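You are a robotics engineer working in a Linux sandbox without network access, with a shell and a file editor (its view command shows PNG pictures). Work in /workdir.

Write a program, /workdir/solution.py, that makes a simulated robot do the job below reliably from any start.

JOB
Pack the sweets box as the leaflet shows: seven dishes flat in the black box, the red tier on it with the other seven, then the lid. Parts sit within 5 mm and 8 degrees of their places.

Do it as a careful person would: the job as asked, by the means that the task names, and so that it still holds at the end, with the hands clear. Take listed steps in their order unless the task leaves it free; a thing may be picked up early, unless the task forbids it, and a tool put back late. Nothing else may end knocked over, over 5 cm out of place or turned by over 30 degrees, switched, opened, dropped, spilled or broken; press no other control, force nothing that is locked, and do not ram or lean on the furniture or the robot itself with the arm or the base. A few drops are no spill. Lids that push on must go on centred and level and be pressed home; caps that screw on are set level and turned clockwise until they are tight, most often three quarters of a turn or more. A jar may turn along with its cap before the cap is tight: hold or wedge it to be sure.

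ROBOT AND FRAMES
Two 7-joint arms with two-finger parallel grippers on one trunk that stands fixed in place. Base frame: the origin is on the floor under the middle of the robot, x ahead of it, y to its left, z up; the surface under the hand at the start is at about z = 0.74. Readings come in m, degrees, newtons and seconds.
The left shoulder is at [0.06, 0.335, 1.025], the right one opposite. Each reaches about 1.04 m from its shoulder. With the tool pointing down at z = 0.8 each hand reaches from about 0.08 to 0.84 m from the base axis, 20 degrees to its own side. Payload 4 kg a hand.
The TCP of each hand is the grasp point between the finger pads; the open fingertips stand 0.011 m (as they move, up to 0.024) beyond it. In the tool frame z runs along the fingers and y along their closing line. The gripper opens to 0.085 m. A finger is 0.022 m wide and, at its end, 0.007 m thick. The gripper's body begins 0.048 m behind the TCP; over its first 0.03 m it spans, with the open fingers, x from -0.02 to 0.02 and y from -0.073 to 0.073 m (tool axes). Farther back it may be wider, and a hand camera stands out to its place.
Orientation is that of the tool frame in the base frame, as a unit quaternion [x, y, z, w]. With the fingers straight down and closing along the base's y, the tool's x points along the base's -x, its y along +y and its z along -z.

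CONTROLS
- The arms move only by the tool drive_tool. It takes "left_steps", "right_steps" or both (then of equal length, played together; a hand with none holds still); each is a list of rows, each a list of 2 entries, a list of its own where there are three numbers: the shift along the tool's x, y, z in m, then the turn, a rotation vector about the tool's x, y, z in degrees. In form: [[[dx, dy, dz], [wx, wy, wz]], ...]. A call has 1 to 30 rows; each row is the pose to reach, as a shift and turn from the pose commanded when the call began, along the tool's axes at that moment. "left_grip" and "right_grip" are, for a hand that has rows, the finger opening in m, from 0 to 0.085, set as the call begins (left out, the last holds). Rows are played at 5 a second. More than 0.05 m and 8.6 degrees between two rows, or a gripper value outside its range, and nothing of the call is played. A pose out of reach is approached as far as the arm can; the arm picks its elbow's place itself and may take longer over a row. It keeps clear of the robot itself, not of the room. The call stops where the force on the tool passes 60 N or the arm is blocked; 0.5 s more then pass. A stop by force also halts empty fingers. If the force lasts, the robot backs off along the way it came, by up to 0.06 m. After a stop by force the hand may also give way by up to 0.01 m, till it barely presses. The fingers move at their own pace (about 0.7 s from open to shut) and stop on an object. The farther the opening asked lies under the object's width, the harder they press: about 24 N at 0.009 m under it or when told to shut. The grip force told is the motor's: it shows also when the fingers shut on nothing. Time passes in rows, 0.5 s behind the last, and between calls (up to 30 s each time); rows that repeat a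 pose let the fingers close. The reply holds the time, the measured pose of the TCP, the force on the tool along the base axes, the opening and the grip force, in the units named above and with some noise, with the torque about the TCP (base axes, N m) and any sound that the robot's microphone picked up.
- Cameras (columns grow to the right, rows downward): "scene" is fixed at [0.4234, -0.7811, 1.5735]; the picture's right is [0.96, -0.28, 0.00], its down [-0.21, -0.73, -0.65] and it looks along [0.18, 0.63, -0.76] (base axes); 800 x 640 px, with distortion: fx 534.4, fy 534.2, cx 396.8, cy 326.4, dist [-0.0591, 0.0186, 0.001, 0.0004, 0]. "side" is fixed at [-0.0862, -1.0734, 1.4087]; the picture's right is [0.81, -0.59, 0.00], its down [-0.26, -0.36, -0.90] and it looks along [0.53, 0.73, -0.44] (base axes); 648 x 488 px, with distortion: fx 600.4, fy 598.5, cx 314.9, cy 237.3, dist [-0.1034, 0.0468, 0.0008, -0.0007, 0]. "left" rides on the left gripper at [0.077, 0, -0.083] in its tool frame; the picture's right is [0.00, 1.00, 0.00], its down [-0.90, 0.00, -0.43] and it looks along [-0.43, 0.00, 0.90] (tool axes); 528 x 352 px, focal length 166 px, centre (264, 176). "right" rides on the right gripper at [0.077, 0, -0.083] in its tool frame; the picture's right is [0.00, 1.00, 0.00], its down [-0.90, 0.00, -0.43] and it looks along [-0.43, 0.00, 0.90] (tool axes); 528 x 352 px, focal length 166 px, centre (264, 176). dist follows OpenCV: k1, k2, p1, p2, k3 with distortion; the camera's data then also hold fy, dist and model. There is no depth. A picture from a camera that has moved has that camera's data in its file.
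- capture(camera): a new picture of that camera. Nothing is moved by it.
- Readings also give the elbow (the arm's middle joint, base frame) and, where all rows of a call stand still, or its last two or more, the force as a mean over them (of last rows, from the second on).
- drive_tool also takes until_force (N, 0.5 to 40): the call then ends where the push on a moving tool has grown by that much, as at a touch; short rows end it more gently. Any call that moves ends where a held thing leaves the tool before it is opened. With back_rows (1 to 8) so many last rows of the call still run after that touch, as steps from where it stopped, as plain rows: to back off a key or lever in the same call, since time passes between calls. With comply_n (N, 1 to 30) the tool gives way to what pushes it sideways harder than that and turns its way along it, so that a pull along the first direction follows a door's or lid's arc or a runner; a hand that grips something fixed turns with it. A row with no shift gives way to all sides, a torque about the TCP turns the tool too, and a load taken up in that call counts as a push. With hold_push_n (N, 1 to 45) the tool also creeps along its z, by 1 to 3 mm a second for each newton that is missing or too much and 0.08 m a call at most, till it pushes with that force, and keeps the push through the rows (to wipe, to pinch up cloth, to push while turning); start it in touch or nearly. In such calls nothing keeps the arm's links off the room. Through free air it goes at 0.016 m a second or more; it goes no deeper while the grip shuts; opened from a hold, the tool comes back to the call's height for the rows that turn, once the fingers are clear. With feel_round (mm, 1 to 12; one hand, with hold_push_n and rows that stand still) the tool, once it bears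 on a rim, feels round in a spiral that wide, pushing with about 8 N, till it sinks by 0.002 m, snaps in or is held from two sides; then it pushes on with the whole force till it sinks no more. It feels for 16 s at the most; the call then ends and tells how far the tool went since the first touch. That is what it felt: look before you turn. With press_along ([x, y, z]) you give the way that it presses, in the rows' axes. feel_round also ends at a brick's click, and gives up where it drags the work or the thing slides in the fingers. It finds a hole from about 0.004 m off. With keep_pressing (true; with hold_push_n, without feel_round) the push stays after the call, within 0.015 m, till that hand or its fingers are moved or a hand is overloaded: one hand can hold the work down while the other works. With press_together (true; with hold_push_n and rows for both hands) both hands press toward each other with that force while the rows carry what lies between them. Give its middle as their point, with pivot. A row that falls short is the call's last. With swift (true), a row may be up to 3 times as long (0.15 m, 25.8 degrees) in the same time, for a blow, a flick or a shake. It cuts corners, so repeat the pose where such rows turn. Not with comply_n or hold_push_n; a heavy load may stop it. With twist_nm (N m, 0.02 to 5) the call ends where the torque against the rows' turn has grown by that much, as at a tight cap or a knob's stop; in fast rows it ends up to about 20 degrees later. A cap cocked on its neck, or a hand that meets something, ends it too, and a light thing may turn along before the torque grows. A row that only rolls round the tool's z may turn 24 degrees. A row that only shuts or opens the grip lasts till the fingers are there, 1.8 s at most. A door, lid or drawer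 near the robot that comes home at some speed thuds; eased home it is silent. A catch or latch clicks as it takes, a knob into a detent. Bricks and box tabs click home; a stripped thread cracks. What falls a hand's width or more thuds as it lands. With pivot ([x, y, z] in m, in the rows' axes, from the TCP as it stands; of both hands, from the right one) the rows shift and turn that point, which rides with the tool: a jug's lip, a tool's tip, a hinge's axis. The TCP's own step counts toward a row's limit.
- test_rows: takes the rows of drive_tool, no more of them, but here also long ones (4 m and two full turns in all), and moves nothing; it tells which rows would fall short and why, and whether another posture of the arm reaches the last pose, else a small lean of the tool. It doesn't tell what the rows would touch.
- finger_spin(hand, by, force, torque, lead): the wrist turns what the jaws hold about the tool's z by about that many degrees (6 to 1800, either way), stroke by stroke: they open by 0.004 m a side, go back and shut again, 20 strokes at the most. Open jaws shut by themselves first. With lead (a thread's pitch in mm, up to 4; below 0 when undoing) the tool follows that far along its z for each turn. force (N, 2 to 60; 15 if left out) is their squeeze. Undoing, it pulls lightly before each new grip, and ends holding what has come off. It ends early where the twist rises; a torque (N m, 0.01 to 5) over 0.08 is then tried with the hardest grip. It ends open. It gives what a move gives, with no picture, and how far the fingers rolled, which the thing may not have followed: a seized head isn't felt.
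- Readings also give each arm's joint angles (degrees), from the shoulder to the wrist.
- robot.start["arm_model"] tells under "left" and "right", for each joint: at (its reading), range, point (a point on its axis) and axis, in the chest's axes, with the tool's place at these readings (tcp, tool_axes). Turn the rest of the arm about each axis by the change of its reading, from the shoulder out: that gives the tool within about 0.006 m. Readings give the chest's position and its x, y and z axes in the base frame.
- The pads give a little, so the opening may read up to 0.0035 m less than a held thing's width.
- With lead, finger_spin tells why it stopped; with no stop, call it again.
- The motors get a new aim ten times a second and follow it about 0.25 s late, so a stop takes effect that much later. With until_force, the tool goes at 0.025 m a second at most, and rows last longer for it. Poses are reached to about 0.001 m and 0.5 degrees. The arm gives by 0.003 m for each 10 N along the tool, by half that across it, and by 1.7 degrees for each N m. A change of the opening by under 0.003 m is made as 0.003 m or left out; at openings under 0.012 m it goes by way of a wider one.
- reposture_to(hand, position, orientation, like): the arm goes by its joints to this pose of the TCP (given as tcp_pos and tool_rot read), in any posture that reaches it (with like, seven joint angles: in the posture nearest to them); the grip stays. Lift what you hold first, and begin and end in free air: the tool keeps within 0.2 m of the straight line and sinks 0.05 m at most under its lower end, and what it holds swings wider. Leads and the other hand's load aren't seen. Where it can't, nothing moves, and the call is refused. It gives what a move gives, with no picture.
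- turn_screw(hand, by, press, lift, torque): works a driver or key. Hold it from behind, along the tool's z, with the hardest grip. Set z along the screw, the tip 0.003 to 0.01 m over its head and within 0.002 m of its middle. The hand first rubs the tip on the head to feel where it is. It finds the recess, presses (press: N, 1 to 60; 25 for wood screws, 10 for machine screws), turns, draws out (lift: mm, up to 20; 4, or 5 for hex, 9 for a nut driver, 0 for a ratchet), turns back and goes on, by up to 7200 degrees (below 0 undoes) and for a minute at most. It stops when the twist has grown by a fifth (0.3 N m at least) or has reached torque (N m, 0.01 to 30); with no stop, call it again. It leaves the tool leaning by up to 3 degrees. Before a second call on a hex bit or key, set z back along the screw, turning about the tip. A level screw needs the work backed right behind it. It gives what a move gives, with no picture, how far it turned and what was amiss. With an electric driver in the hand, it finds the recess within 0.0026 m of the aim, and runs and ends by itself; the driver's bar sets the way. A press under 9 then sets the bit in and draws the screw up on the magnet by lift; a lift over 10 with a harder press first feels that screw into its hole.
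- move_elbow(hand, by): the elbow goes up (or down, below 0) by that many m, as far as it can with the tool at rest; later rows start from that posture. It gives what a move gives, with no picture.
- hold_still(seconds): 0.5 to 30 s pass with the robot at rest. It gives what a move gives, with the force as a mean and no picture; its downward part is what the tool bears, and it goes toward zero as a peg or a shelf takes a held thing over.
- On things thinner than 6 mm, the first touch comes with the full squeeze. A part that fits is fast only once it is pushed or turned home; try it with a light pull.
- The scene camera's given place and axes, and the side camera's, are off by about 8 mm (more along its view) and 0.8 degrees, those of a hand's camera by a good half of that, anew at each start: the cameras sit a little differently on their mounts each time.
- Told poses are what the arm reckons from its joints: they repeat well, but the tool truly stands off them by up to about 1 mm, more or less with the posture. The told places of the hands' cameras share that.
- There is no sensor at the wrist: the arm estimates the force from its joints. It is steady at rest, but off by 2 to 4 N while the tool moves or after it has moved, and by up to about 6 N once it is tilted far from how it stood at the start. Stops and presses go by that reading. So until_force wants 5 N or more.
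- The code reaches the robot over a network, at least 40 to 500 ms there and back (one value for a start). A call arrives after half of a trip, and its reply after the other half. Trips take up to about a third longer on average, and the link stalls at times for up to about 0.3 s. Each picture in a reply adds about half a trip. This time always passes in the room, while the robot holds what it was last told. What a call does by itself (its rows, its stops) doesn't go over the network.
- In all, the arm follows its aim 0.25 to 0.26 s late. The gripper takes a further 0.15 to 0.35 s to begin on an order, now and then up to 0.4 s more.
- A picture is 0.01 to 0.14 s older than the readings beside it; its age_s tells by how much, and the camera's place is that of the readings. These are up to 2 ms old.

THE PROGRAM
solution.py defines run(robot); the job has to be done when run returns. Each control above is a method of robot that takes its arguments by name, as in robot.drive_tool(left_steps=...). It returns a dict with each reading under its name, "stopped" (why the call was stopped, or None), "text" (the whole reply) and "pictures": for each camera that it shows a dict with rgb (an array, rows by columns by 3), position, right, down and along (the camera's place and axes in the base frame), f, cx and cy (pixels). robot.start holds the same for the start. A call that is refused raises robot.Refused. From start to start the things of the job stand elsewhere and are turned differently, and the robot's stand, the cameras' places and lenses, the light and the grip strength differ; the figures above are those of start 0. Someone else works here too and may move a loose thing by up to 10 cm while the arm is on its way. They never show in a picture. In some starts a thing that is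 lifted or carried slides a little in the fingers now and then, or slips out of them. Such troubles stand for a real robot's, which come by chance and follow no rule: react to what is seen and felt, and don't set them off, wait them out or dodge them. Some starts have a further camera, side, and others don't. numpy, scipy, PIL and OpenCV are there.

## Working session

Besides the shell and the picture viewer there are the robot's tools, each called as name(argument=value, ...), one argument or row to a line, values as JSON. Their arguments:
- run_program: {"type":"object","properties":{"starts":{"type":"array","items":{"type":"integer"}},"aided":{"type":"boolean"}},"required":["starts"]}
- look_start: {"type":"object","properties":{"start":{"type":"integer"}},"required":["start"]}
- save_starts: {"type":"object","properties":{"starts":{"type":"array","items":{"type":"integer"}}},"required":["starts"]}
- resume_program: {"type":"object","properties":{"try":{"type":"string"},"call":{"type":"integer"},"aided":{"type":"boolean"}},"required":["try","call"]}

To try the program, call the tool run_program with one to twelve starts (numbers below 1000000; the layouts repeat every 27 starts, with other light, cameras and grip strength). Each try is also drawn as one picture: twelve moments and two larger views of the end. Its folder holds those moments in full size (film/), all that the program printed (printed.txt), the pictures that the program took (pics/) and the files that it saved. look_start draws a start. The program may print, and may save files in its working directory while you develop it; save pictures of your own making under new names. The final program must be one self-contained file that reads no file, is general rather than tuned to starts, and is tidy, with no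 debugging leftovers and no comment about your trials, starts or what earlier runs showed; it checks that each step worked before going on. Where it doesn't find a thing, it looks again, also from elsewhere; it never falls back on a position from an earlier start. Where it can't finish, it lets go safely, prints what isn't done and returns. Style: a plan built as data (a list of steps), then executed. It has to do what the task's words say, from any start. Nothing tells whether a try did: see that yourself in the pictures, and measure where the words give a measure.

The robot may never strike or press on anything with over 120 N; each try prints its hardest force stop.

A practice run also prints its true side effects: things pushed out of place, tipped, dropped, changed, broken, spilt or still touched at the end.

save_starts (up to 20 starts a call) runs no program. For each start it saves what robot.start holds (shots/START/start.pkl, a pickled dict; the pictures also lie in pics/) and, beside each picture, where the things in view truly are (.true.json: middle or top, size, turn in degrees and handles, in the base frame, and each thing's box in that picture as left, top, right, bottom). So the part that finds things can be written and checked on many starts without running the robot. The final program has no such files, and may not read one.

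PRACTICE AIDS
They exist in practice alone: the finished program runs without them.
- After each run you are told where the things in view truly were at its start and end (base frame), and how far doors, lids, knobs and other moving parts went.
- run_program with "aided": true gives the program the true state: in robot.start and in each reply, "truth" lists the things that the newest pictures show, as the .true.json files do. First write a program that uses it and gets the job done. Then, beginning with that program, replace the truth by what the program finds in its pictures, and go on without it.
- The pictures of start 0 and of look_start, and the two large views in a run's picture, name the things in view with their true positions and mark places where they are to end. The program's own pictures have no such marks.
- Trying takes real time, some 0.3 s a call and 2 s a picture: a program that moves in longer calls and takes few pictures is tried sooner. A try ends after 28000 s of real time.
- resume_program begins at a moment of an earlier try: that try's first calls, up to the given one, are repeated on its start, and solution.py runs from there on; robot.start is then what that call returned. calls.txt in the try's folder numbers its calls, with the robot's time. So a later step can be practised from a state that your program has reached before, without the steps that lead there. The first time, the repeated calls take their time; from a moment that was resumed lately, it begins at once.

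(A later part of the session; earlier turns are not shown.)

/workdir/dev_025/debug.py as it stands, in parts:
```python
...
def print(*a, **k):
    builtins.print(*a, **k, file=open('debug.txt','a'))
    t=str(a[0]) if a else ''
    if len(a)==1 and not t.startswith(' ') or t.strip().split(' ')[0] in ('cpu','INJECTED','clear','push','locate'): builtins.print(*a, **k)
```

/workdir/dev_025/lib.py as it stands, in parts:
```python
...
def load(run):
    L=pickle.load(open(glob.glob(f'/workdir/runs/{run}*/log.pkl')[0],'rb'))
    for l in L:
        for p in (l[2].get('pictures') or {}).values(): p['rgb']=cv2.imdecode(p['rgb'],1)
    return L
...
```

View /workdir/tmp/m1.png

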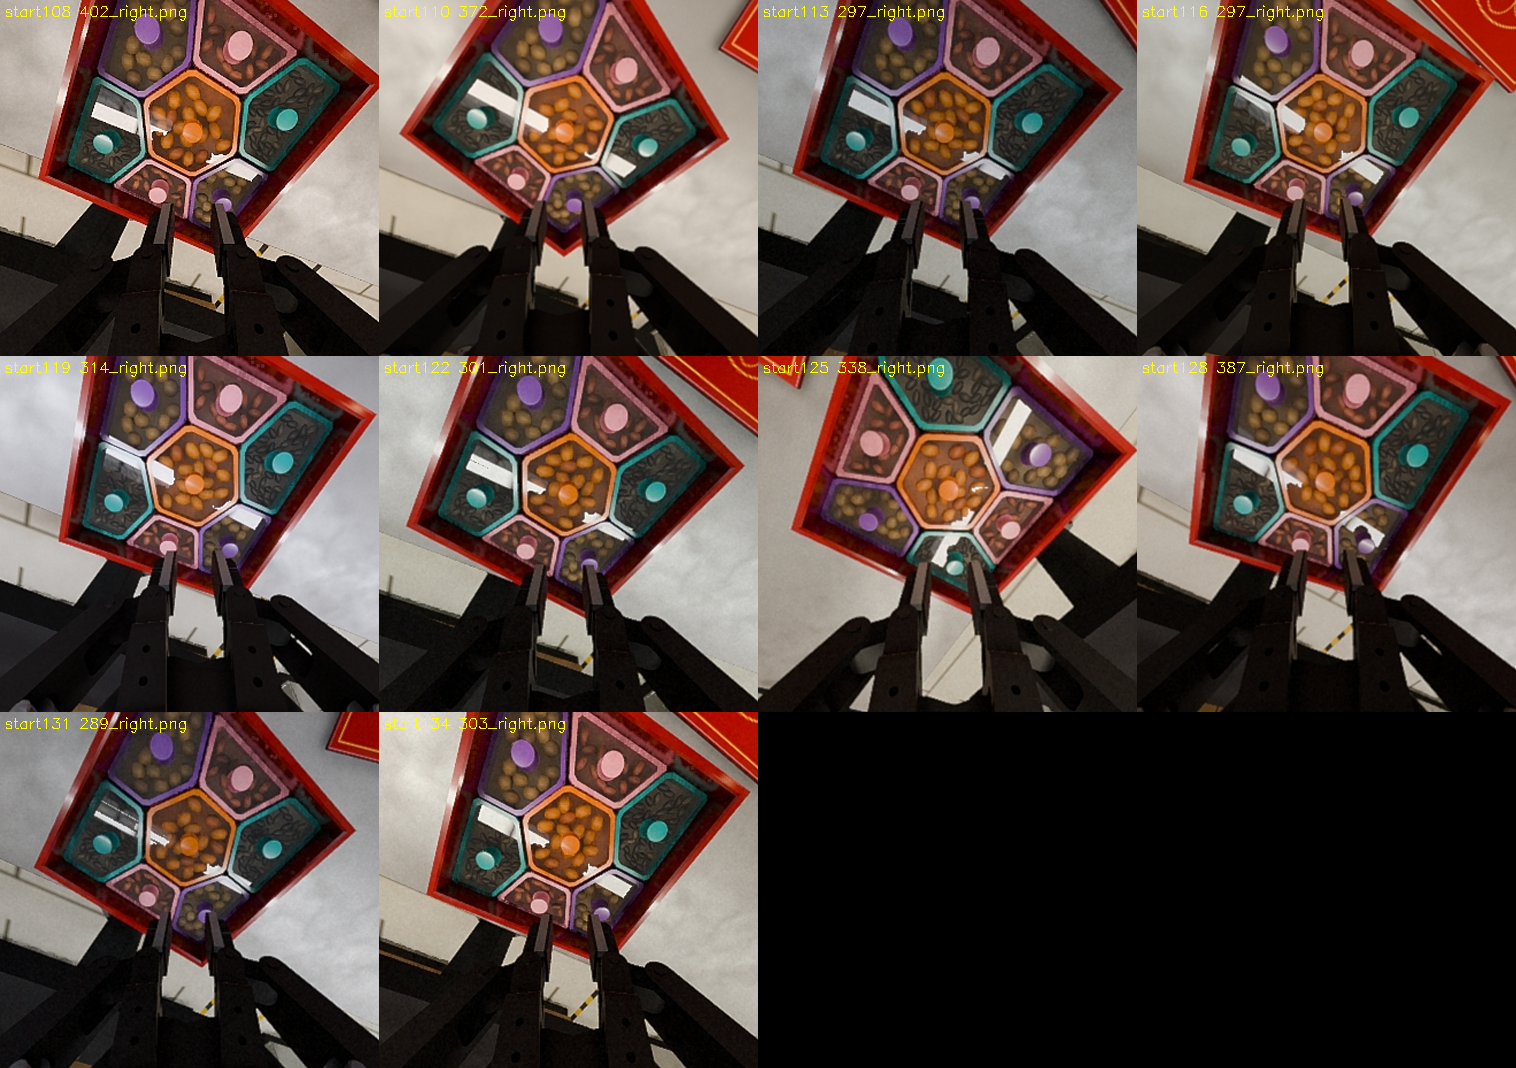

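```bash
cd /workdir; cat > tmp/seq.py <<'EOF'
import sys,glob,json,numpy as np,cv2
tiles=[]
for spec in sys.argv[1:]:
    run,a,b=spec.split(',')
    pics=sorted(glob.glob(f'/workdir/runs/{run}/pics/*_left.png')+glob.glob(f'/workdir/runs/{run}/pics/*_right.png'),key=lambda p:int(p.split('/')[-1].split('_')[0]))
    for p in pics:
        n=int(p.split('/')[-1].split('_')[0])
        if int(a)<=n<=int(b):
            t=cv2.resize(cv2.imread(p),None,fx=0.6,fy=0.6,interpolation=cv2.INTER_AREA)
            cv2.putText(t,run[4:]+' '+p.split('/')[-1],(4,14),0,0.45,(0,255,255),1); tiles.append(t)
while len(tiles)%5: tiles.append(0*tiles[0])
cv2.imwrite('/workdir/tmp/m1.png',np.vstack([np.hstack(tiles[i:i+5]) for i in range(0,len(tiles),5)]))
EOF
python3 - <<'EOF'
import glob,json
for run in ('108','110','128'):
    out=[]
    for p in sorted(glob.glob(f'/workdir/runs/026_start{run}/pics/*t.json'),key=lambda p:int(p.split('/')[-1].split('_')[0]))[16:]:
        d=json.load(open(p)); out.append(p.split('/')[-1][:5]+'(%d,%d,%d)'%tuple(round(100*x) for x in d['position']))
    print(run,' '.join(out))
EOF
```

```text
108 050_l(51,30,94) 058_l(66,-10,96) 064_l(69,-8,94) 066_l(53,22,93) 074_l(63,-9,95) 080_l(59,-9,93) 082_l(71,6,95) 090_l(70,7,93) 092_l(69,11,93) 096_l(65,6,93) 099_l(71,11,94) 106_l(49,-14,96) 111_l(47,-18,94) 114_l(52,-1,93) 121_l(62,-5,95) 126_l(58,-5,93) 129_l(83,26,94) 135_l(63,9,96) 142_l(60,5,93) 147_r(64,3,93) 154_r(62,-7,95) 156_r(68,-7,95) 161_r(62,-7,93) 166_l(63,18,94) 173_l(62,-15,96) 178_l(62,-15,94) 180_l(77,40,93) 187_l(57,-14,95) 192_l(57,-14,93) 195_l(60,-9,94) 197_l(74,3,95) 203_l(57,-12,99) 209_l(48,-12,100) 211_l(60,-9,100) 213_l(56,-10,100) 217_r(67,-29,98) 224_r(63,-9,101) 230_r(63,-9,98) 232_r(59,-28,98) 238_r(64,-6,100) 244_r(63,-6,98) 246_r(75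,-26,98) 252_r(55,-6,101) 260_r(55,-6,98) 262_r(77,-46,99) 268_r(56,1,101) 274_r(55,4,99) 276_r(65,-55,98) 283_r(65,-7,100) 288_r(71,-7,98) 290_r(70,-30,98) 296_r(59,-8,100) 302_r(59,-8,98) 304_r(89,-31,101) 314_r(73,-18,103) 316_r(70,-15,103) 319_r(69,-21,103) 321_r(77,-20,103) 323_r(68,-17,103) 327_r(67,-23,103) 329_r(60,-6,100) 337_r(76,-20,103) 339_r(67,-17,103) 342_r(67,-23,103) 344_r(74,-17,103) 346_r(71,-14,103) 350_r(65,-20,103) 357_r(74,-17,103) 360_r(71,-14,103) 363_r(65,-20,103) 365_r(74,-12,105) 367_r(69,-19,103) 370_r(66,-13,103) 379_r(74,-12,105) 381_r(75,-3,100) 383_r(70,-9,98) 386_r(67,-3,98) 389_r(79,-2,100) 395_r(62,-9,102) 400_r(62,-9,100) 402_r(60,-6,100) 404_r(88,-15,101) 411_r(57,-13,103) 416_r(60,-8,104) 418_r(60,-6,101) 420_r(59,-10,101)
110 050_l(58,46,93) 060_l(62,54,98) 062_l(62,54,93) 064_l(60,50,93) 068_l(58,56,93) 072_l(59,45,93) 079_l(66,7,95) 085_l(72,7,93) 087_l(53,37,93) 094_l(60,7,95) 102_l(60,7,93) 104_l(76,26,93) 112_l(50,4,95) 117_l(50,-2,93) 119_l(52,17,93) 126_l(64,11,95) 132_l(60,11,93) 134_l(55,23,93) 141_l(59,2,95) 146_l(59,-6,93) 149_l(68,39,93) 155_l(64,1,95) 161_l(64,1,93) 163_l(81,41,94) 170_l(56,4,96) 175_l(56,4,94) 177_l(61,8,94) 179_l(74,14,94) 186_l(52,11,98) 191_l(48,6,99) 194_l(61,7,100) 196_l(60,12,100) 198_l(56,-18,99) 205_l(62,8,102) 210_l(62,8,99) 214_r(71,-47,100) 222_r(62,9,102) 227_r(62,9,99) 230_r(86,-30,100) 236_r(55,10,103) 242_r(54,10,100) 244_r(72,-7,100) 250_r(58,18,102) 256_r(56,21,100) 258_r(57,-4,100) 264_r(66,6,102) 270_r(70,6,100) 272_r(64,-31,98) 279_r(60,-33,98) 281_r(57,-29,98) 285_r(57,-36,98) 288_r(60,-33,103) 290_r(57,-29,103) 293_r(57,-36,103) 296_r(41,-65,107) 298_r(63,-64,108) 300_r(79,-40,109) 302_r(75,-8,109) 304_r(62,-32,107) 306_r(62,-2,107) 309_r(66,7,105) 311_r(58,7,103) 314_r(61,1,103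) 316_r(46,-27,106) 318_r(60,-26,98) 320_r(56,-23,98) 324_r(56,-29,98) 326_r(64,-24,98) 334_r(59,-26,103) 336_r(60,-28,98) 338_r(57,-24,98) 342_r(57,-31,98) 345_r(59,-20,98) 351_r(60,9,101) 357_r(60,9,98) 359_r(72,-20,99) 365_r(64,14,102) 370_r(64,14,99) 372_r(62,11,100) 374_r(86,-9,101) 384_r(81,-10,111) 386_r(86,-9,101) 392_r(56,6,103) 397_r(61,9,104) 399_r(62,11,101) 402_r(57,12,101)
128 049_l(57,43,94) 056_l(66,-3,96) 063_l(70,-2,94) 065_l(58,28,93) 072_l(63,-4,95) 078_l(60,-4,93) 081_l(68,9,95) 088_l(50,-10,97) 093_l(50,-13,95) 096_l(52,5,93) 103_l(62,0,95) 108_l(59,0,93) 111_l(82,41,95) 119_l(62,-18,97) 125_l(60,-18,93) 130_r(63,-11,93) 138_r(61,-15,93) 140_r(59,-19,93) 144_r(56,-14,93) 146_r(72,-10,93) 153_r(62,-1,95) 158_r(62,-1,93) 163_l(78,22,94) 170_l(64,-8,96) 177_l(64,-8,94) 180_l(90,23,95) 186_l(59,-3,98) 188_l(64,-3,98) 194_l(57,-3,96) 196_l(60,-4,94) 198_l(85,-2,96) 205_l(56,-4,99) 210_l(60,-11,101) 212_l(60,-4,100) 214_l(56,-5,100) 219_r(64,-47,99) 225_r(64,7,102) 231_r(62,10,99) 233_r(76,-25,98) 240_r(63,-10,100) 245_r(66,-15,98) 247_r(54,-24,98) 254_r(54,-11,100) 259_r(57,-16,98) 261_r(51,-36,98) 268_r(56,-5,101) 273_r(56,-5,98) 275_r(63,-29,98) 284_r(59,-27,103) 286_r(56,-23,103) 289_r(56,-30,103) 292_r(63,-35,103) 294_r(60,-38,103) 297_r(60,-32,103) 300_r(41,-65,107) 303_r(62,-38,103) 305_r(59,-41,103) 308_r(59,-35,103) 310_r(63,-64,108) 312_r(79,-40,109) 315_r(75,-8,109) 317_r(62,-32,108) 319_r(64,-35,103) 321_r(60,-38,103) 324_r(60,-32,103) 326_r(62,-2,107) 329_r(53,-26,103) 331_r(50,-22,103) 334_r(49,-29,103) 336_r(46,-27,106) 338_r(53,-26,98) 340_r(50,-22,98) 344_r(49,-29,98) 346_r(60,-42,99) 352_r(67,-1,102) 357_r(70,-1,99) 360_r(55,-31,98) 366_r(59,-3,100) 371_r(59,-2,98) 373_r(81,-41,99) 380_r(64,-3,102) 385_r(64,-3,99) 387_r(61,-1,100) 389_r(88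,-18,101) 396_r(58,-7,103) 402_r(61,-2,104) 404_r(61,-1,101) 406_r(56,0,101)
```

run_program(
  starts=[217,219,220,222,223,225,226,228,229],
  aided=false,
)

```text
start 217: the program ran to its end; ended at 950 s after 366 calls; force stops 0; side effects: none; picture: runs/027_start217/film.png
truly, at the start (base frame, m): sweets box middle [0.576, -0.021, 0.769], turned -85.0 degrees; upper tier middle [0.84, 0.108, 0.772], turned -90.0 degrees; sweets box lid middle [0.837, -0.121, 0.759], turned -90.0 degrees; red red date dish middle [0.555, 0.45, 0.762], turned -165.0 degrees; red red date dish middle [0.506, 0.282, 0.762], turned 90.0 degrees; green pumpkin seed dish middle [0.68, 0.179, 0.762], turned 15.0 degrees; blue dried plum dish middle [0.552, 0.142, 0.762], turned -9.0 degrees; white lotus seed dish middle [0.646, 0.317, 0.762], turned 129.0 degrees; yellow candied ginger dish middle [0.821, 0.457, 0.762], turned 74.0 degrees; yellow candied ginger dish middle [0.787, 0.312, 0.762], turned -32.0 degrees; teal melon seed dish middle [0.491, -0.379, 0.762], turned -154.0 degrees; teal melon seed dish middle [0.682, -0.188, 0.762], turned -5.0 degrees; purple longan dish middle [0.639, -0.307, 0.762], turned -88.0 degrees; purple longan dish middle [0.769, -0.434, 0.762], turned -50.0 degrees; pink peanut dish middle [0.845, -0.277, 0.762], turned -38.0 degrees; pink peanut dish middle [0.507, -0.192, 0.762], turned 33.0 degrees
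truly, at the end (base frame, m): sweets box middle [0.576, -0.021, 0.769], turned -85.0 degrees; upper tier middle [0.577, -0.021, 0.824], turned -85.0 degrees; sweets box lid middle [0.577, -0.021, 0.869], turned -85.0 degrees; red red date dish middle [0.621, -0.018, 0.768], turned -85.0 degrees; red red date dish middle [0.572, 0.022, 0.768], turned 5.0 degrees; green pumpkin seed dish middle [0.535, -0.07, 0.768], turned -85.0 degrees; blue dried plum dish middle [0.512, -0.005, 0.768], turned 95.0 degrees; white lotus seed dish middle [0.581, -0.065, 0.768], turned 95.0 degrees; yellow candied ginger dish middle [0.625, -0.082, 0.768], turned 5.0 degrees; yellow candied ginger dish middle [0.554, -0.023, 0.768], turned -85.0 degrees; teal melon seed dish middle [0.623, -0.072, 0.826], turned -85.0 degrees; teal melon seed dish middle [0.529, 0.03, 0.826], turned 95.0 degrees; purple longan dish middle [0.615, 0.038, 0.826], turned -85.0 degrees; purple longan dish middle [0.538, -0.079, 0.826], turned 95.0 degrees; pink peanut dish middle [0.514, -0.026, 0.826], turned 95.0 degrees; pink peanut dish middle [0.64, -0.015, 0.826], turned -85.0 degrees
move the white part: the left arm was stopped in row 7 (left hand): the held thing left the tool; the commanded pose is now the measured one
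move the pink part: the right arm was stopped in row 9 (right hand): the held thing left the tool; the commanded pose is now the measured one
move the pink part: the fingers do not hold it
The box is packed.

start 219: the program ran to its end; ended at 742 s after 276 calls; force stops 0; side effects: none; picture: runs/027_start219/film.png
truly, at the start (base frame, m): sweets box middle [0.574, 0.148, 0.769], turned -76.0 degrees; upper tier middle [0.791, 0.324, 0.772], turned -65.0 degrees; sweets box lid middle [0.849, 0.05, 0.759], turned -77.0 degrees; red red date dish middle [0.477, 0.588, 0.762], turned -153.0 degrees; red red date dish middle [0.417, 0.392, 0.762], turned 101.0 degrees; green pumpkin seed dish middle [0.617, 0.338, 0.762], turned 18.0 degrees; blue dried plum dish middle [0.475, 0.267, 0.762], turned 6.0 degrees; white lotus seed dish middle [0.556, 0.438, 0.762], turned -4.0 degrees; yellow candied ginger dish middle [0.525, 0.36, 0.762], turned 10.0 degrees; yellow candied ginger dish middle [0.69, 0.503, 0.762], turned -59.0 degrees; teal melon seed dish middle [0.558, -0.259, 0.762], turned -156.0 degrees; teal melon seed dish middle [0.731, -0.071, 0.762], turned 15.0 degrees; purple longan dish middle [0.778, -0.169, 0.762], turned 84.0 degrees; purple longan dish middle [0.702, -0.342, 0.762], turned 81.0 degrees; pink peanut dish middle [0.576, -0.105, 0.762], turned 86.0 degrees; pink peanut dish middle [0.653, -0.077, 0.762], turned 90.0 degrees
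truly, at the end (base frame, m): sweets box middle [0.574, 0.148, 0.769], turned -76.0 degrees; upper tier middle [0.575, 0.148, 0.824], turned -76.0 degrees; sweets box lid middle [0.575, 0.148, 0.869], turned -76.0 degrees; red red date dish middle [0.618, 0.159, 0.768], turned -76.0 degrees; red red date dish middle [0.565, 0.191, 0.768], turned 14.0 degrees; green pumpkin seed dish middle [0.542, 0.094, 0.768], turned -76.0 degrees; blue dried plum dish middle [0.507, 0.154, 0.768], turned 104.0 degrees; white lotus seed dish middle [0.585, 0.106, 0.768], turned 14.0 degrees; yellow candied ginger dish middle [0.631, 0.094, 0.768], turned 14.0 degrees; yellow candied ginger dish middle [0.552, 0.142, 0.768], turned -76.0 degrees; teal melon seed dish middle [0.521, 0.191, 0.826], turned 104.0 degrees; teal melon seed dish middle [0.63, 0.104, 0.826], turned -76.0 degrees; purple longan dish middle [0.546, 0.084, 0.826], turned 104.0 degrees; purple longan dish middle [0.604, 0.212, 0.826], turned -76.0 degrees; pink peanut dish middle [0.636, 0.163, 0.826], turned -77.0 degrees; pink peanut dish middle [0.513, 0.133, 0.826], turned 104.0 degrees
The box is packed.

start 220: the program ran to its end; ended at 680 s after 262 calls; force stops 0; side effects: none; picture: runs/027_start220/film.png
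truly, at the start (base frame, m): sweets box middle [0.545, 0.026, 0.769], turned -96.0 degrees; upper tier middle [0.837, 0.051, 0.772], turned -102.0 degrees; sweets box lid middle [0.8, -0.162, 0.759], turned 178.0 degrees; red red date dish middle [0.625, 0.318, 0.762], turned -3.0 degrees; red red date dish middle [0.512, 0.296, 0.762], turned 82.0 degrees; green pumpkin seed dish middle [0.683, 0.202, 0.762], turned 1.0 degrees; blue dried plum dish middle [0.556, 0.159, 0.762], turned -10.0 degrees; white lotus seed dish middle [0.904, 0.243, 0.762], turned -92.0 degrees; yellow candied ginger dish middle [0.599, 0.226, 0.762], turned -9.0 degrees; yellow candied ginger dish middle [0.683, 0.451, 0.762], turned 135.0 degrees; teal melon seed dish middle [0.432, -0.378, 0.762], turned 134.0 degrees; teal melon seed dish middle [0.551, -0.142, 0.762], turned -100.0 degrees; purple longan dish middle [0.663, -0.382, 0.762], turned 169.0 degrees; purple longan dish middle [0.443, -0.234, 0.762], turned 39.0 degrees; pink peanut dish middle [0.531, -0.438, 0.762], turned 89.0 degrees; pink peanut dish middle [0.795, -0.356, 0.762], turned 104.0 degrees
truly, at the end (base frame, m): sweets box middle [0.546, 0.026, 0.769], turned -96.0 degrees; upper tier middle [0.546, 0.026, 0.824], turned -96.0 degrees; sweets box lid middle [0.547, 0.025, 0.869], turned 174.0 degrees; red red date dish middle [0.59, 0.021, 0.768], turned -96.0 degrees; red red date dish middle [0.551, 0.068, 0.768], turned -6.0 degrees; green pumpkin seed dish middle [0.497, -0.014, 0.768], turned -96.0 degrees; blue dried plum dish middle [0.485, 0.054, 0.768], turned 84.0 degrees; white lotus seed dish middle [0.541, -0.017, 0.768], turned 174.0 degrees; yellow candied ginger dish middle [0.581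, -0.044, 0.768], turned -5.0 degrees; yellow candied ginger dish middle [0.524, 0.028, 0.768], turned -95.0 degrees; teal melon seed dish middle [0.509, 0.085, 0.826], turned 84.0 degrees; teal melon seed dish middle [0.583, -0.033, 0.826], turned -96.0 degrees; purple longan dish middle [0.595, 0.077, 0.826], turned -96.0 degrees; purple longan dish middle [0.497, -0.024, 0.826], turned 84.0 degrees; pink peanut dish middle [0.609, 0.021, 0.826], turned -96.0 degrees; pink peanut dish middle [0.484, 0.031, 0.826], turned 84.0 degrees
The box is packed.

start 222: the program ran to its end; ended at 662 s after 278 calls; force stops 0; side effects: none; picture: runs/027_start222/film.png
truly, at the start (base frame, m): sweets box middle [0.533, 0.055, 0.769], turned -90.0 degrees; upper tier middle [0.826, 0.179, 0.772], turned -86.0 degrees; sweets box lid middle [0.817, -0.042, 0.759], turned -98.0 degrees; red red date dish middle [0.485, 0.525, 0.762], turned 176.0 degrees; red red date dish middle [0.491, 0.351, 0.762], turned 79.0 degrees; green pumpkin seed dish middle [0.654, 0.218, 0.762], turned 5.0 degrees; blue dried plum dish middle [0.8, 0.397, 0.762], turned 40.0 degrees; white lotus seed dish middle [0.664, 0.349, 0.762], turned -17.0 degrees; yellow candied ginger dish middle [0.465, 0.198, 0.762], turned 158.0 degrees; yellow candied ginger dish middle [0.725, 0.493, 0.762], turned 12.0 degrees; teal melon seed dish middle [0.66, -0.423, 0.762], turned -137.0 degrees; teal melon seed dish middle [0.626, -0.128, 0.762], turned -170.0 degrees; purple longan dish middle [0.752, -0.227, 0.762], turned 143.0 degrees; purple longan dish middle [0.529, -0.135, 0.762], turned 89.0 degrees; pink peanut dish middle [0.575, -0.329, 0.762], turned -174.0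 degrees; pink peanut dish middle [0.458, -0.266, 0.762], turned 30.0 degrees
truly, at the end (base frame, m): sweets box middle [0.533, 0.054, 0.769], turned -90.0 degrees; upper tier middle [0.534, 0.054, 0.824], turned -90.0 degrees; sweets box lid middle [0.534, 0.055, 0.869], turned -90.0 degrees; red red date dish middle [0.578, 0.054, 0.768], turned -90.0 degrees; red red date dish middle [0.534, 0.098, 0.768], turned 0.0 degrees; green pumpkin seed dish middle [0.488, 0.01, 0.768], turned -90.0 degrees; blue dried plum dish middle [0.469, 0.076, 0.768], turned -90.0 degrees; white lotus seed dish middle [0.533, 0.011, 0.768], turned 0.0 degrees; yellow candied ginger dish middle [0.511, 0.055, 0.768], turned -90.0 degrees; yellow candied ginger dish middle [0.576, -0.011, 0.768], turned 0.0 degrees; teal melon seed dish middle [0.577, -0.001, 0.826], turned -90.0 degrees; teal melon seed dish middle [0.493, 0.11, 0.826], turned 90.0 degrees; purple longan dish middle [0.491, -0.001, 0.826], turned 90.0 degrees; purple longan dish middle [0.577, 0.109, 0.826], turned -90.0 degrees; pink peanut dish middle [0.597, 0.054, 0.826], turned -90.0 degrees; pink peanut dish middle [0.471, 0.054, 0.826], turned 90.0 degrees
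move the white part: it has been moved
The box is packed.

start 223: the program ran to its end; ended at 771 s after 283 calls; force stops 0; side effects: none; picture: runs/027_start223/film.png
truly, at the start (base frame, m): sweets box middle [0.586, -0.049, 0.769], turned -80.0 degrees; upper tier middle [0.851, 0.051, 0.772], turned -96.0 degrees; sweets box lid middle [0.82, -0.187, 0.759], turned -89.0 degrees; red red date dish middle [0.545, 0.473, 0.762], turned 165.0 degrees; red red date dish middle [0.489, 0.274, 0.762], turned 82.0 degrees; green pumpkin seed dish middle [0.665, 0.191, 0.762], turned -5.0 degrees; blue dried plum dish middle [0.527, 0.139, 0.762], turned 8.0 degrees; white lotus seed dish middle [0.827, 0.328, 0.762], turned 21.0 degrees; yellow candied ginger dish middle [0.833, 0.21, 0.762], turned 80.0 degrees; yellow candied ginger dish middle [0.591, 0.35, 0.762], turned 119.0 degrees; teal melon seed dish middle [0.485, -0.548, 0.762], turned -27.0 degrees; teal melon seed dish middle [0.694, -0.528, 0.762], turned -121.0 degrees; purple longan dish middle [0.62, -0.407, 0.762], turned 0.0 degrees; purple longan dish middle [0.49, -0.235, 0.762], turned -8.0 degrees; pink peanut dish middle [0.759, -0.328, 0.762], turned 165.0 degrees; pink peanut dish middle [0.635, -0.227, 0.762], turned 26.0 degrees
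truly, at the end (base frame, m): sweets box middle [0.586, -0.049, 0.769], turned -80.0 degrees; upper tier middle [0.587, -0.05, 0.824], turned -80.0 degrees; sweets box lid middle [0.588, -0.049, 0.869], turned -80.0 degrees; red red date dish middle [0.63, -0.042, 0.768], turned -80.0 degrees; red red date dish middle [0.58, -0.006, 0.768], turned 10.0 degrees; green pumpkin seed dish middle [0.55, -0.101, 0.768], turned -80.0 degrees; blue dried plum dish middle [0.52, -0.039, 0.768], turned 100.0 degrees; white lotus seed dish middle [0.594, -0.092, 0.768], turned 10.0 degrees; yellow candied ginger dish middle [0.639, -0.107, 0.768], turned 10.0 degrees; yellow candied ginger dish middle [0.564, -0.052, 0.768], turned -80.0 degrees; teal melon seed dish middle [0.639, -0.097, 0.826], turned -80.0 degrees; teal melon seed dish middle [0.535, -0.002, 0.826], turned 99.0 degrees; purple longan dish middle [0.554, -0.11, 0.826], turned 99.0 degrees; purple longan dish middle [0.62, 0.012, 0.826], turned -80.0 degrees; pink peanut dish middle [0.526, -0.059, 0.826], turned 100.0 degrees; pink peanut dish middle [0.65, -0.039, 0.826], turned -80.0 degrees
The box is packed.

start 225: the program ran to its end; ended at 729 s after 308 calls; force stops 0; side effects: none; picture: runs/027_start225/film.png
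truly, at the start (base frame, m): sweets box middle [0.613, -0.113, 0.769], turned -84.0 degrees; upper tier middle [0.812, 0.025, 0.772], turned -84.0 degrees; sweets box lid middle [0.866, -0.192, 0.759], turned 10.0 degrees; red red date dish middle [0.509, 0.365, 0.762], turned -83.0 degrees; red red date dish middle [0.47, 0.17, 0.762], turned 97.0 degrees; green pumpkin seed dish middle [0.725, 0.306, 0.762], turned 79.0 degrees; blue dried plum dish middle [0.5, 0.034, 0.762], turned -16.0 degrees; white lotus seed dish middle [0.579, 0.213, 0.762], turned 41.0 degrees; yellow candied ginger dish middle [0.619, 0.072, 0.762], turned 165.0 degrees; yellow candied ginger dish middle [0.718, 0.181, 0.762], turned -54.0 degrees; teal melon seed dish middle [0.54, -0.505, 0.762], turned 168.0 degrees; teal melon seed dish middle [0.726, -0.26, 0.762], turned 0.0 degrees; purple longan dish middle [0.865, -0.378, 0.762], turned 153.0 degrees; purple longan dish middle [0.506, -0.304, 0.762], turned 10.0 degrees; pink peanut dish middle [0.699, -0.487, 0.762], turned -82.0 degrees; pink peanut dish middle [0.621, -0.264, 0.762], turned 4.0 degrees
truly, at the end (base frame, m): sweets box middle [0.613, -0.113, 0.769], turned -84.0 degrees; upper tier middle [0.614, -0.113, 0.824], turned -84.0 degrees; sweets box lid middle [0.614, -0.113, 0.869], turned 6.0 degrees; red red date dish middle [0.609, -0.068, 0.768], turned 6.0 degrees; red red date dish middle [0.657, -0.108, 0.768], turned -84.0 degrees; green pumpkin seed dish middle [0.574, -0.163, 0.768], turned -84.0 degrees; blue dried plum dish middle [0.547, -0.099, 0.768], turned 97.0 degrees; white lotus seed dish middle [0.619, -0.156, 0.768], turned 94.0 degrees; yellow candied ginger dish middle [0.664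, -0.173, 0.768], turned 7.0 degrees; yellow candied ginger dish middle [0.592, -0.115, 0.768], turned -84.0 degrees; teal melon seed dish middle [0.663, -0.163, 0.826], turned -84.0 degrees; teal melon seed dish middle [0.565, -0.062, 0.826], turned 96.0 degrees; purple longan dish middle [0.577, -0.172, 0.826], turned 97.0 degrees; purple longan dish middle [0.65, -0.053, 0.826], turned -84.0 degrees; pink peanut dish middle [0.676, -0.103, 0.826], turned -84.0 degrees; pink peanut dish middle [0.551, -0.12, 0.826], turned 96.0 degrees
move the white part: the right arm was stopped in row 9 (right hand): the held thing left the tool; the commanded pose is now the measured one
move the pink part: the right arm was stopped in row 9 (right hand): the held thing left the tool; the commanded pose is now the measured one
The box is packed.

start 226: the program ran to its end; ended at 842 s after 341 calls; force stops 0; side effects: none; picture: runs/027_start226/film.png
truly, at the start (base frame, m): sweets box middle [0.51, -0.225, 0.769], turned -20.0 degrees; upper tier middle [0.817, -0.169, 0.772], turned -98.0 degrees; sweets box lid middle [0.755, -0.401, 0.759], turned 173.0 degrees; red red date dish middle [0.568, 0.099, 0.762], turned -14.0 degrees; red red date dish middle [0.702, 0.273, 0.762], turned 153.0 degrees; green pumpkin seed dish middle [0.666, -0.1, 0.762], turned -17.0 degrees; blue dried plum dish middle [0.463, -0.023, 0.762], turned -138.0 degrees; white lotus seed dish middle [0.712, 0.066, 0.762], turned -11.0 degrees; yellow candied ginger dish middle [0.855, 0.029, 0.762], turned 106.0 degrees; yellow candied ginger dish middle [0.827, 0.179, 0.762], turned -101.0 degrees; teal melon seed dish middle [0.343, -0.651, 0.762], turned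 -30.0 degrees; teal melon seed dish middle [0.512, -0.474, 0.762], turned -11.0 degrees; purple longan dish middle [0.625, -0.689, 0.762], turned 156.0 degrees; purple longan dish middle [0.465, -0.596, 0.762], turned 59.0 degrees; pink peanut dish middle [0.585, -0.56, 0.762], turned -69.0 degrees; pink peanut dish middle [0.483, -0.371, 0.762], turned -16.0 degrees
truly, at the end (base frame, m): sweets box middle [0.511, -0.225, 0.769], turned -21.0 degrees; upper tier middle [0.511, -0.225, 0.824], turned -110.0 degrees; sweets box lid middle [0.511, -0.225, 0.869], turned 159.0 degrees; red red date dish middle [0.553, -0.241, 0.768], turned -111.0 degrees; red red date dish middle [0.526, -0.184, 0.768], turned -21.0 degrees; green pumpkin seed dish middle [0.454, -0.251, 0.768], turned -110.0 degrees; blue dried plum dish middle [0.459, -0.183, 0.768], turned -110.0 degrees; white lotus seed dish middle [0.496, -0.267, 0.768], turned -20.0 degrees; yellow candied ginger dish middle [0.529, -0.302, 0.768], turned -21.0 degrees; yellow candied ginger dish middle [0.49, -0.217, 0.768], turned -110.0 degrees; teal melon seed dish middle [0.49, -0.159, 0.826], turned 70.0 degrees; teal melon seed dish middle [0.533, -0.292, 0.826], turned -110.0 degrees; purple longan dish middle [0.57, -0.188, 0.826], turned -111.0 degrees; purple longan dish middle [0.452, -0.263, 0.826], turned 70.0 degrees; pink peanut dish middle [0.57, -0.247, 0.826], turned -110.0 degrees; pink peanut dish middle [0.453, -0.203, 0.826], turned 69.0 degrees
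move the green part: the left arm was stopped in row 5 (left hand): the held thing left the tool; the commanded pose is now the measured one
The box is packed.

start 228: the program ran to its end; ended at 735 s after 306 calls; force stops 0; side effects: none; picture: runs/027_start228/film.png
truly, at the start (base frame, m): sweets box middle [0.564, -0.242, 0.769], turned -98.0 degrees; upper tier middle [0.815, -0.154, 0.772], turned -99.0 degrees; sweets box lid middle [0.785, -0.382, 0.759], turned 75.0 degrees; red red date dish middle [0.671, 0.282, 0.762], turned -91.0 degrees; red red date dish middle [0.501, 0.107, 0.762], turned 90.0 degrees; green pumpkin seed dish middle [0.657, -0.055, 0.762], turned 8.0 degrees; blue dried plum dish middle [0.523, -0.018, 0.762], turned -9.0 degrees; white lotus seed dish middle [0.821, 0.114, 0.762], turned 1.0 degrees; yellow candied ginger dish middle [0.542, -0.1, 0.762], turned -180.0 degrees; yellow candied ginger dish middle [0.648, 0.079, 0.762], turned 77.0 degrees; teal melon seed dish middle [0.36, -0.448, 0.762], turned -17.0 degrees; teal melon seed dish middle [0.616, -0.424, 0.762], turned -10.0 degrees; purple longan dish middle [0.573, -0.664, 0.762], turned 98.0 degrees; purple longan dish middle [0.394, -0.343, 0.762], turned -103.0 degrees; pink peanut dish middle [0.423, -0.65, 0.762], turned -65.0 degrees; pink peanut dish middle [0.607, -0.543, 0.762], turned 52.0 degrees
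truly, at the end (base frame, m): sweets box middle [0.565, -0.242, 0.769], turned -98.0 degrees; upper tier middle [0.565, -0.241, 0.824], turned -98.0 degrees; sweets box lid middle [0.565, -0.241, 0.869], turned 81.0 degrees; red red date dish middle [0.571, -0.197, 0.768], turned -8.0 degrees; red red date dish middle [0.609, -0.248, 0.768], turned -99.0 degrees; green pumpkin seed dish middle [0.516, -0.279, 0.768], turned -98.0 degrees; blue dried plum dish middle [0.505, -0.211, 0.768], turned -98.0 degrees; white lotus seed dish middle [0.559, -0.285, 0.768], turned -8.0 degrees; yellow candied ginger dish middle [0.598, -0.313, 0.768], turned -8.0 degrees; yellow candied ginger dish middle [0.543, -0.239, 0.768], turned -98.0 degrees; teal melon seed dish middle [0.532, -0.18, 0.826], turned 81.0 degrees; teal melon seed dish middle [0.6, -0.302, 0.826], turned -98.0 degrees; purple longan dish middle [0.615, -0.193, 0.826], turned -98.0 degrees; purple longan dish middle [0.515, -0.289, 0.826], turned 81.0 degrees; pink peanut dish middle [0.628, -0.251, 0.826], turned -99.0 degrees; pink peanut dish middle [0.504, -0.23, 0.826], turned 81.0 degrees
move the red part: it has been moved
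The box is packed.

start 229: the program ran to its end; ended at 623 s after 261 calls; force stops 0; side effects: none; picture: runs/027_start229/film.png
truly, at the start (base frame, m): sweets box middle [0.531, 0.065, 0.769], turned -84.0 degrees; upper tier middle [0.747, 0.209, 0.772], turned -174.0 degrees; sweets box lid middle [0.811, -0.027, 0.759], turned -80.0 degrees; red red date dish middle [0.443, 0.498, 0.762], turned -7.0 degrees; red red date dish middle [0.404, 0.307, 0.762], turned 97.0 degrees; green pumpkin seed dish middle [0.744, 0.404, 0.762], turned -86.0 degrees; blue dried plum dish middle [0.49, 0.208, 0.762], turned 12.0 degrees; white lotus seed dish middle [0.629, 0.366, 0.762], turned 13.0 degrees; yellow candied ginger dish middle [0.506, 0.315, 0.762], turned 0.0 degrees; yellow candied ginger dish middle [0.661, 0.542, 0.762], turned -71.0 degrees; teal melon seed dish middle [0.73, -0.344, 0.762], turned -171.0 degrees; teal melon seed dish middle [0.822, -0.214, 0.762], turned -162.0 degrees; purple longan dish middle [0.907, -0.205, 0.762], turned -175.0 degrees; purple longan dish middle [0.497, -0.15, 0.762], turned 3.0 degrees; pink peanut dish middle [0.609, -0.436, 0.762], turned -8.0 degrees; pink peanut dish middle [0.656, -0.099, 0.762], turned -39.0 degrees
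truly, at the end (base frame, m): sweets box middle [0.531, 0.065, 0.769], turned -84.0 degrees; upper tier middle [0.531, 0.066, 0.824], turned -174.0 degrees; sweets box lid middle [0.53, 0.066, 0.869], turned -84.0 degrees; red red date dish middle [0.575, 0.069, 0.768], turned -84.0 degrees; red red date dish middle [0.527, 0.108, 0.768], turned 5.0 degrees; green pumpkin seed dish middle [0.492, 0.017, 0.768], turned -84.0 degrees; blue dried plum dish middle [0.466, 0.08, 0.768], turned 96.0 degrees; white lotus seed dish middle [0.535, 0.022, 0.768], turned 6.0 degrees; yellow candied ginger dish middle [0.58, 0.004, 0.768], turned 6.0 degrees; yellow candied ginger dish middle [0.509, 0.063, 0.768], turned -84.0 degrees; teal melon seed dish middle [0.579, 0.015, 0.826], turned -84.0 degrees; teal melon seed dish middle [0.483, 0.117, 0.826], turned 96.0 degrees; purple longan dish middle [0.495, 0.008, 0.826], turned 96.0 degrees; purple longan dish middle [0.568, 0.124, 0.826], turned -84.0 degrees; pink peanut dish middle [0.469, 0.059, 0.826], turned 96.0 degrees; pink peanut dish middle [0.594, 0.072, 0.826], turned -84.0 degrees
The box is packed.
```

```bash
cd /workdir; OMP_NUM_THREADS=1 python3 tmp/seq.py 026_start108,82,99 026_start110,272,290 026_start128,130,146; sed -n '70,80p' runs/026_start108/calls.txt
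```

```text
70 184.5 s capture
71 188.8 s drive_tool
72 188.8 s capture
73 195.5 s drive_tool
74 196.9 s drive_tool
75 197.0 s capture
76 206.6 s drive_tool
77 206.7 s capture
78 207.9 s drive_tool
79 211.3 s drive_tool
80 212.5 s drive_tool
```

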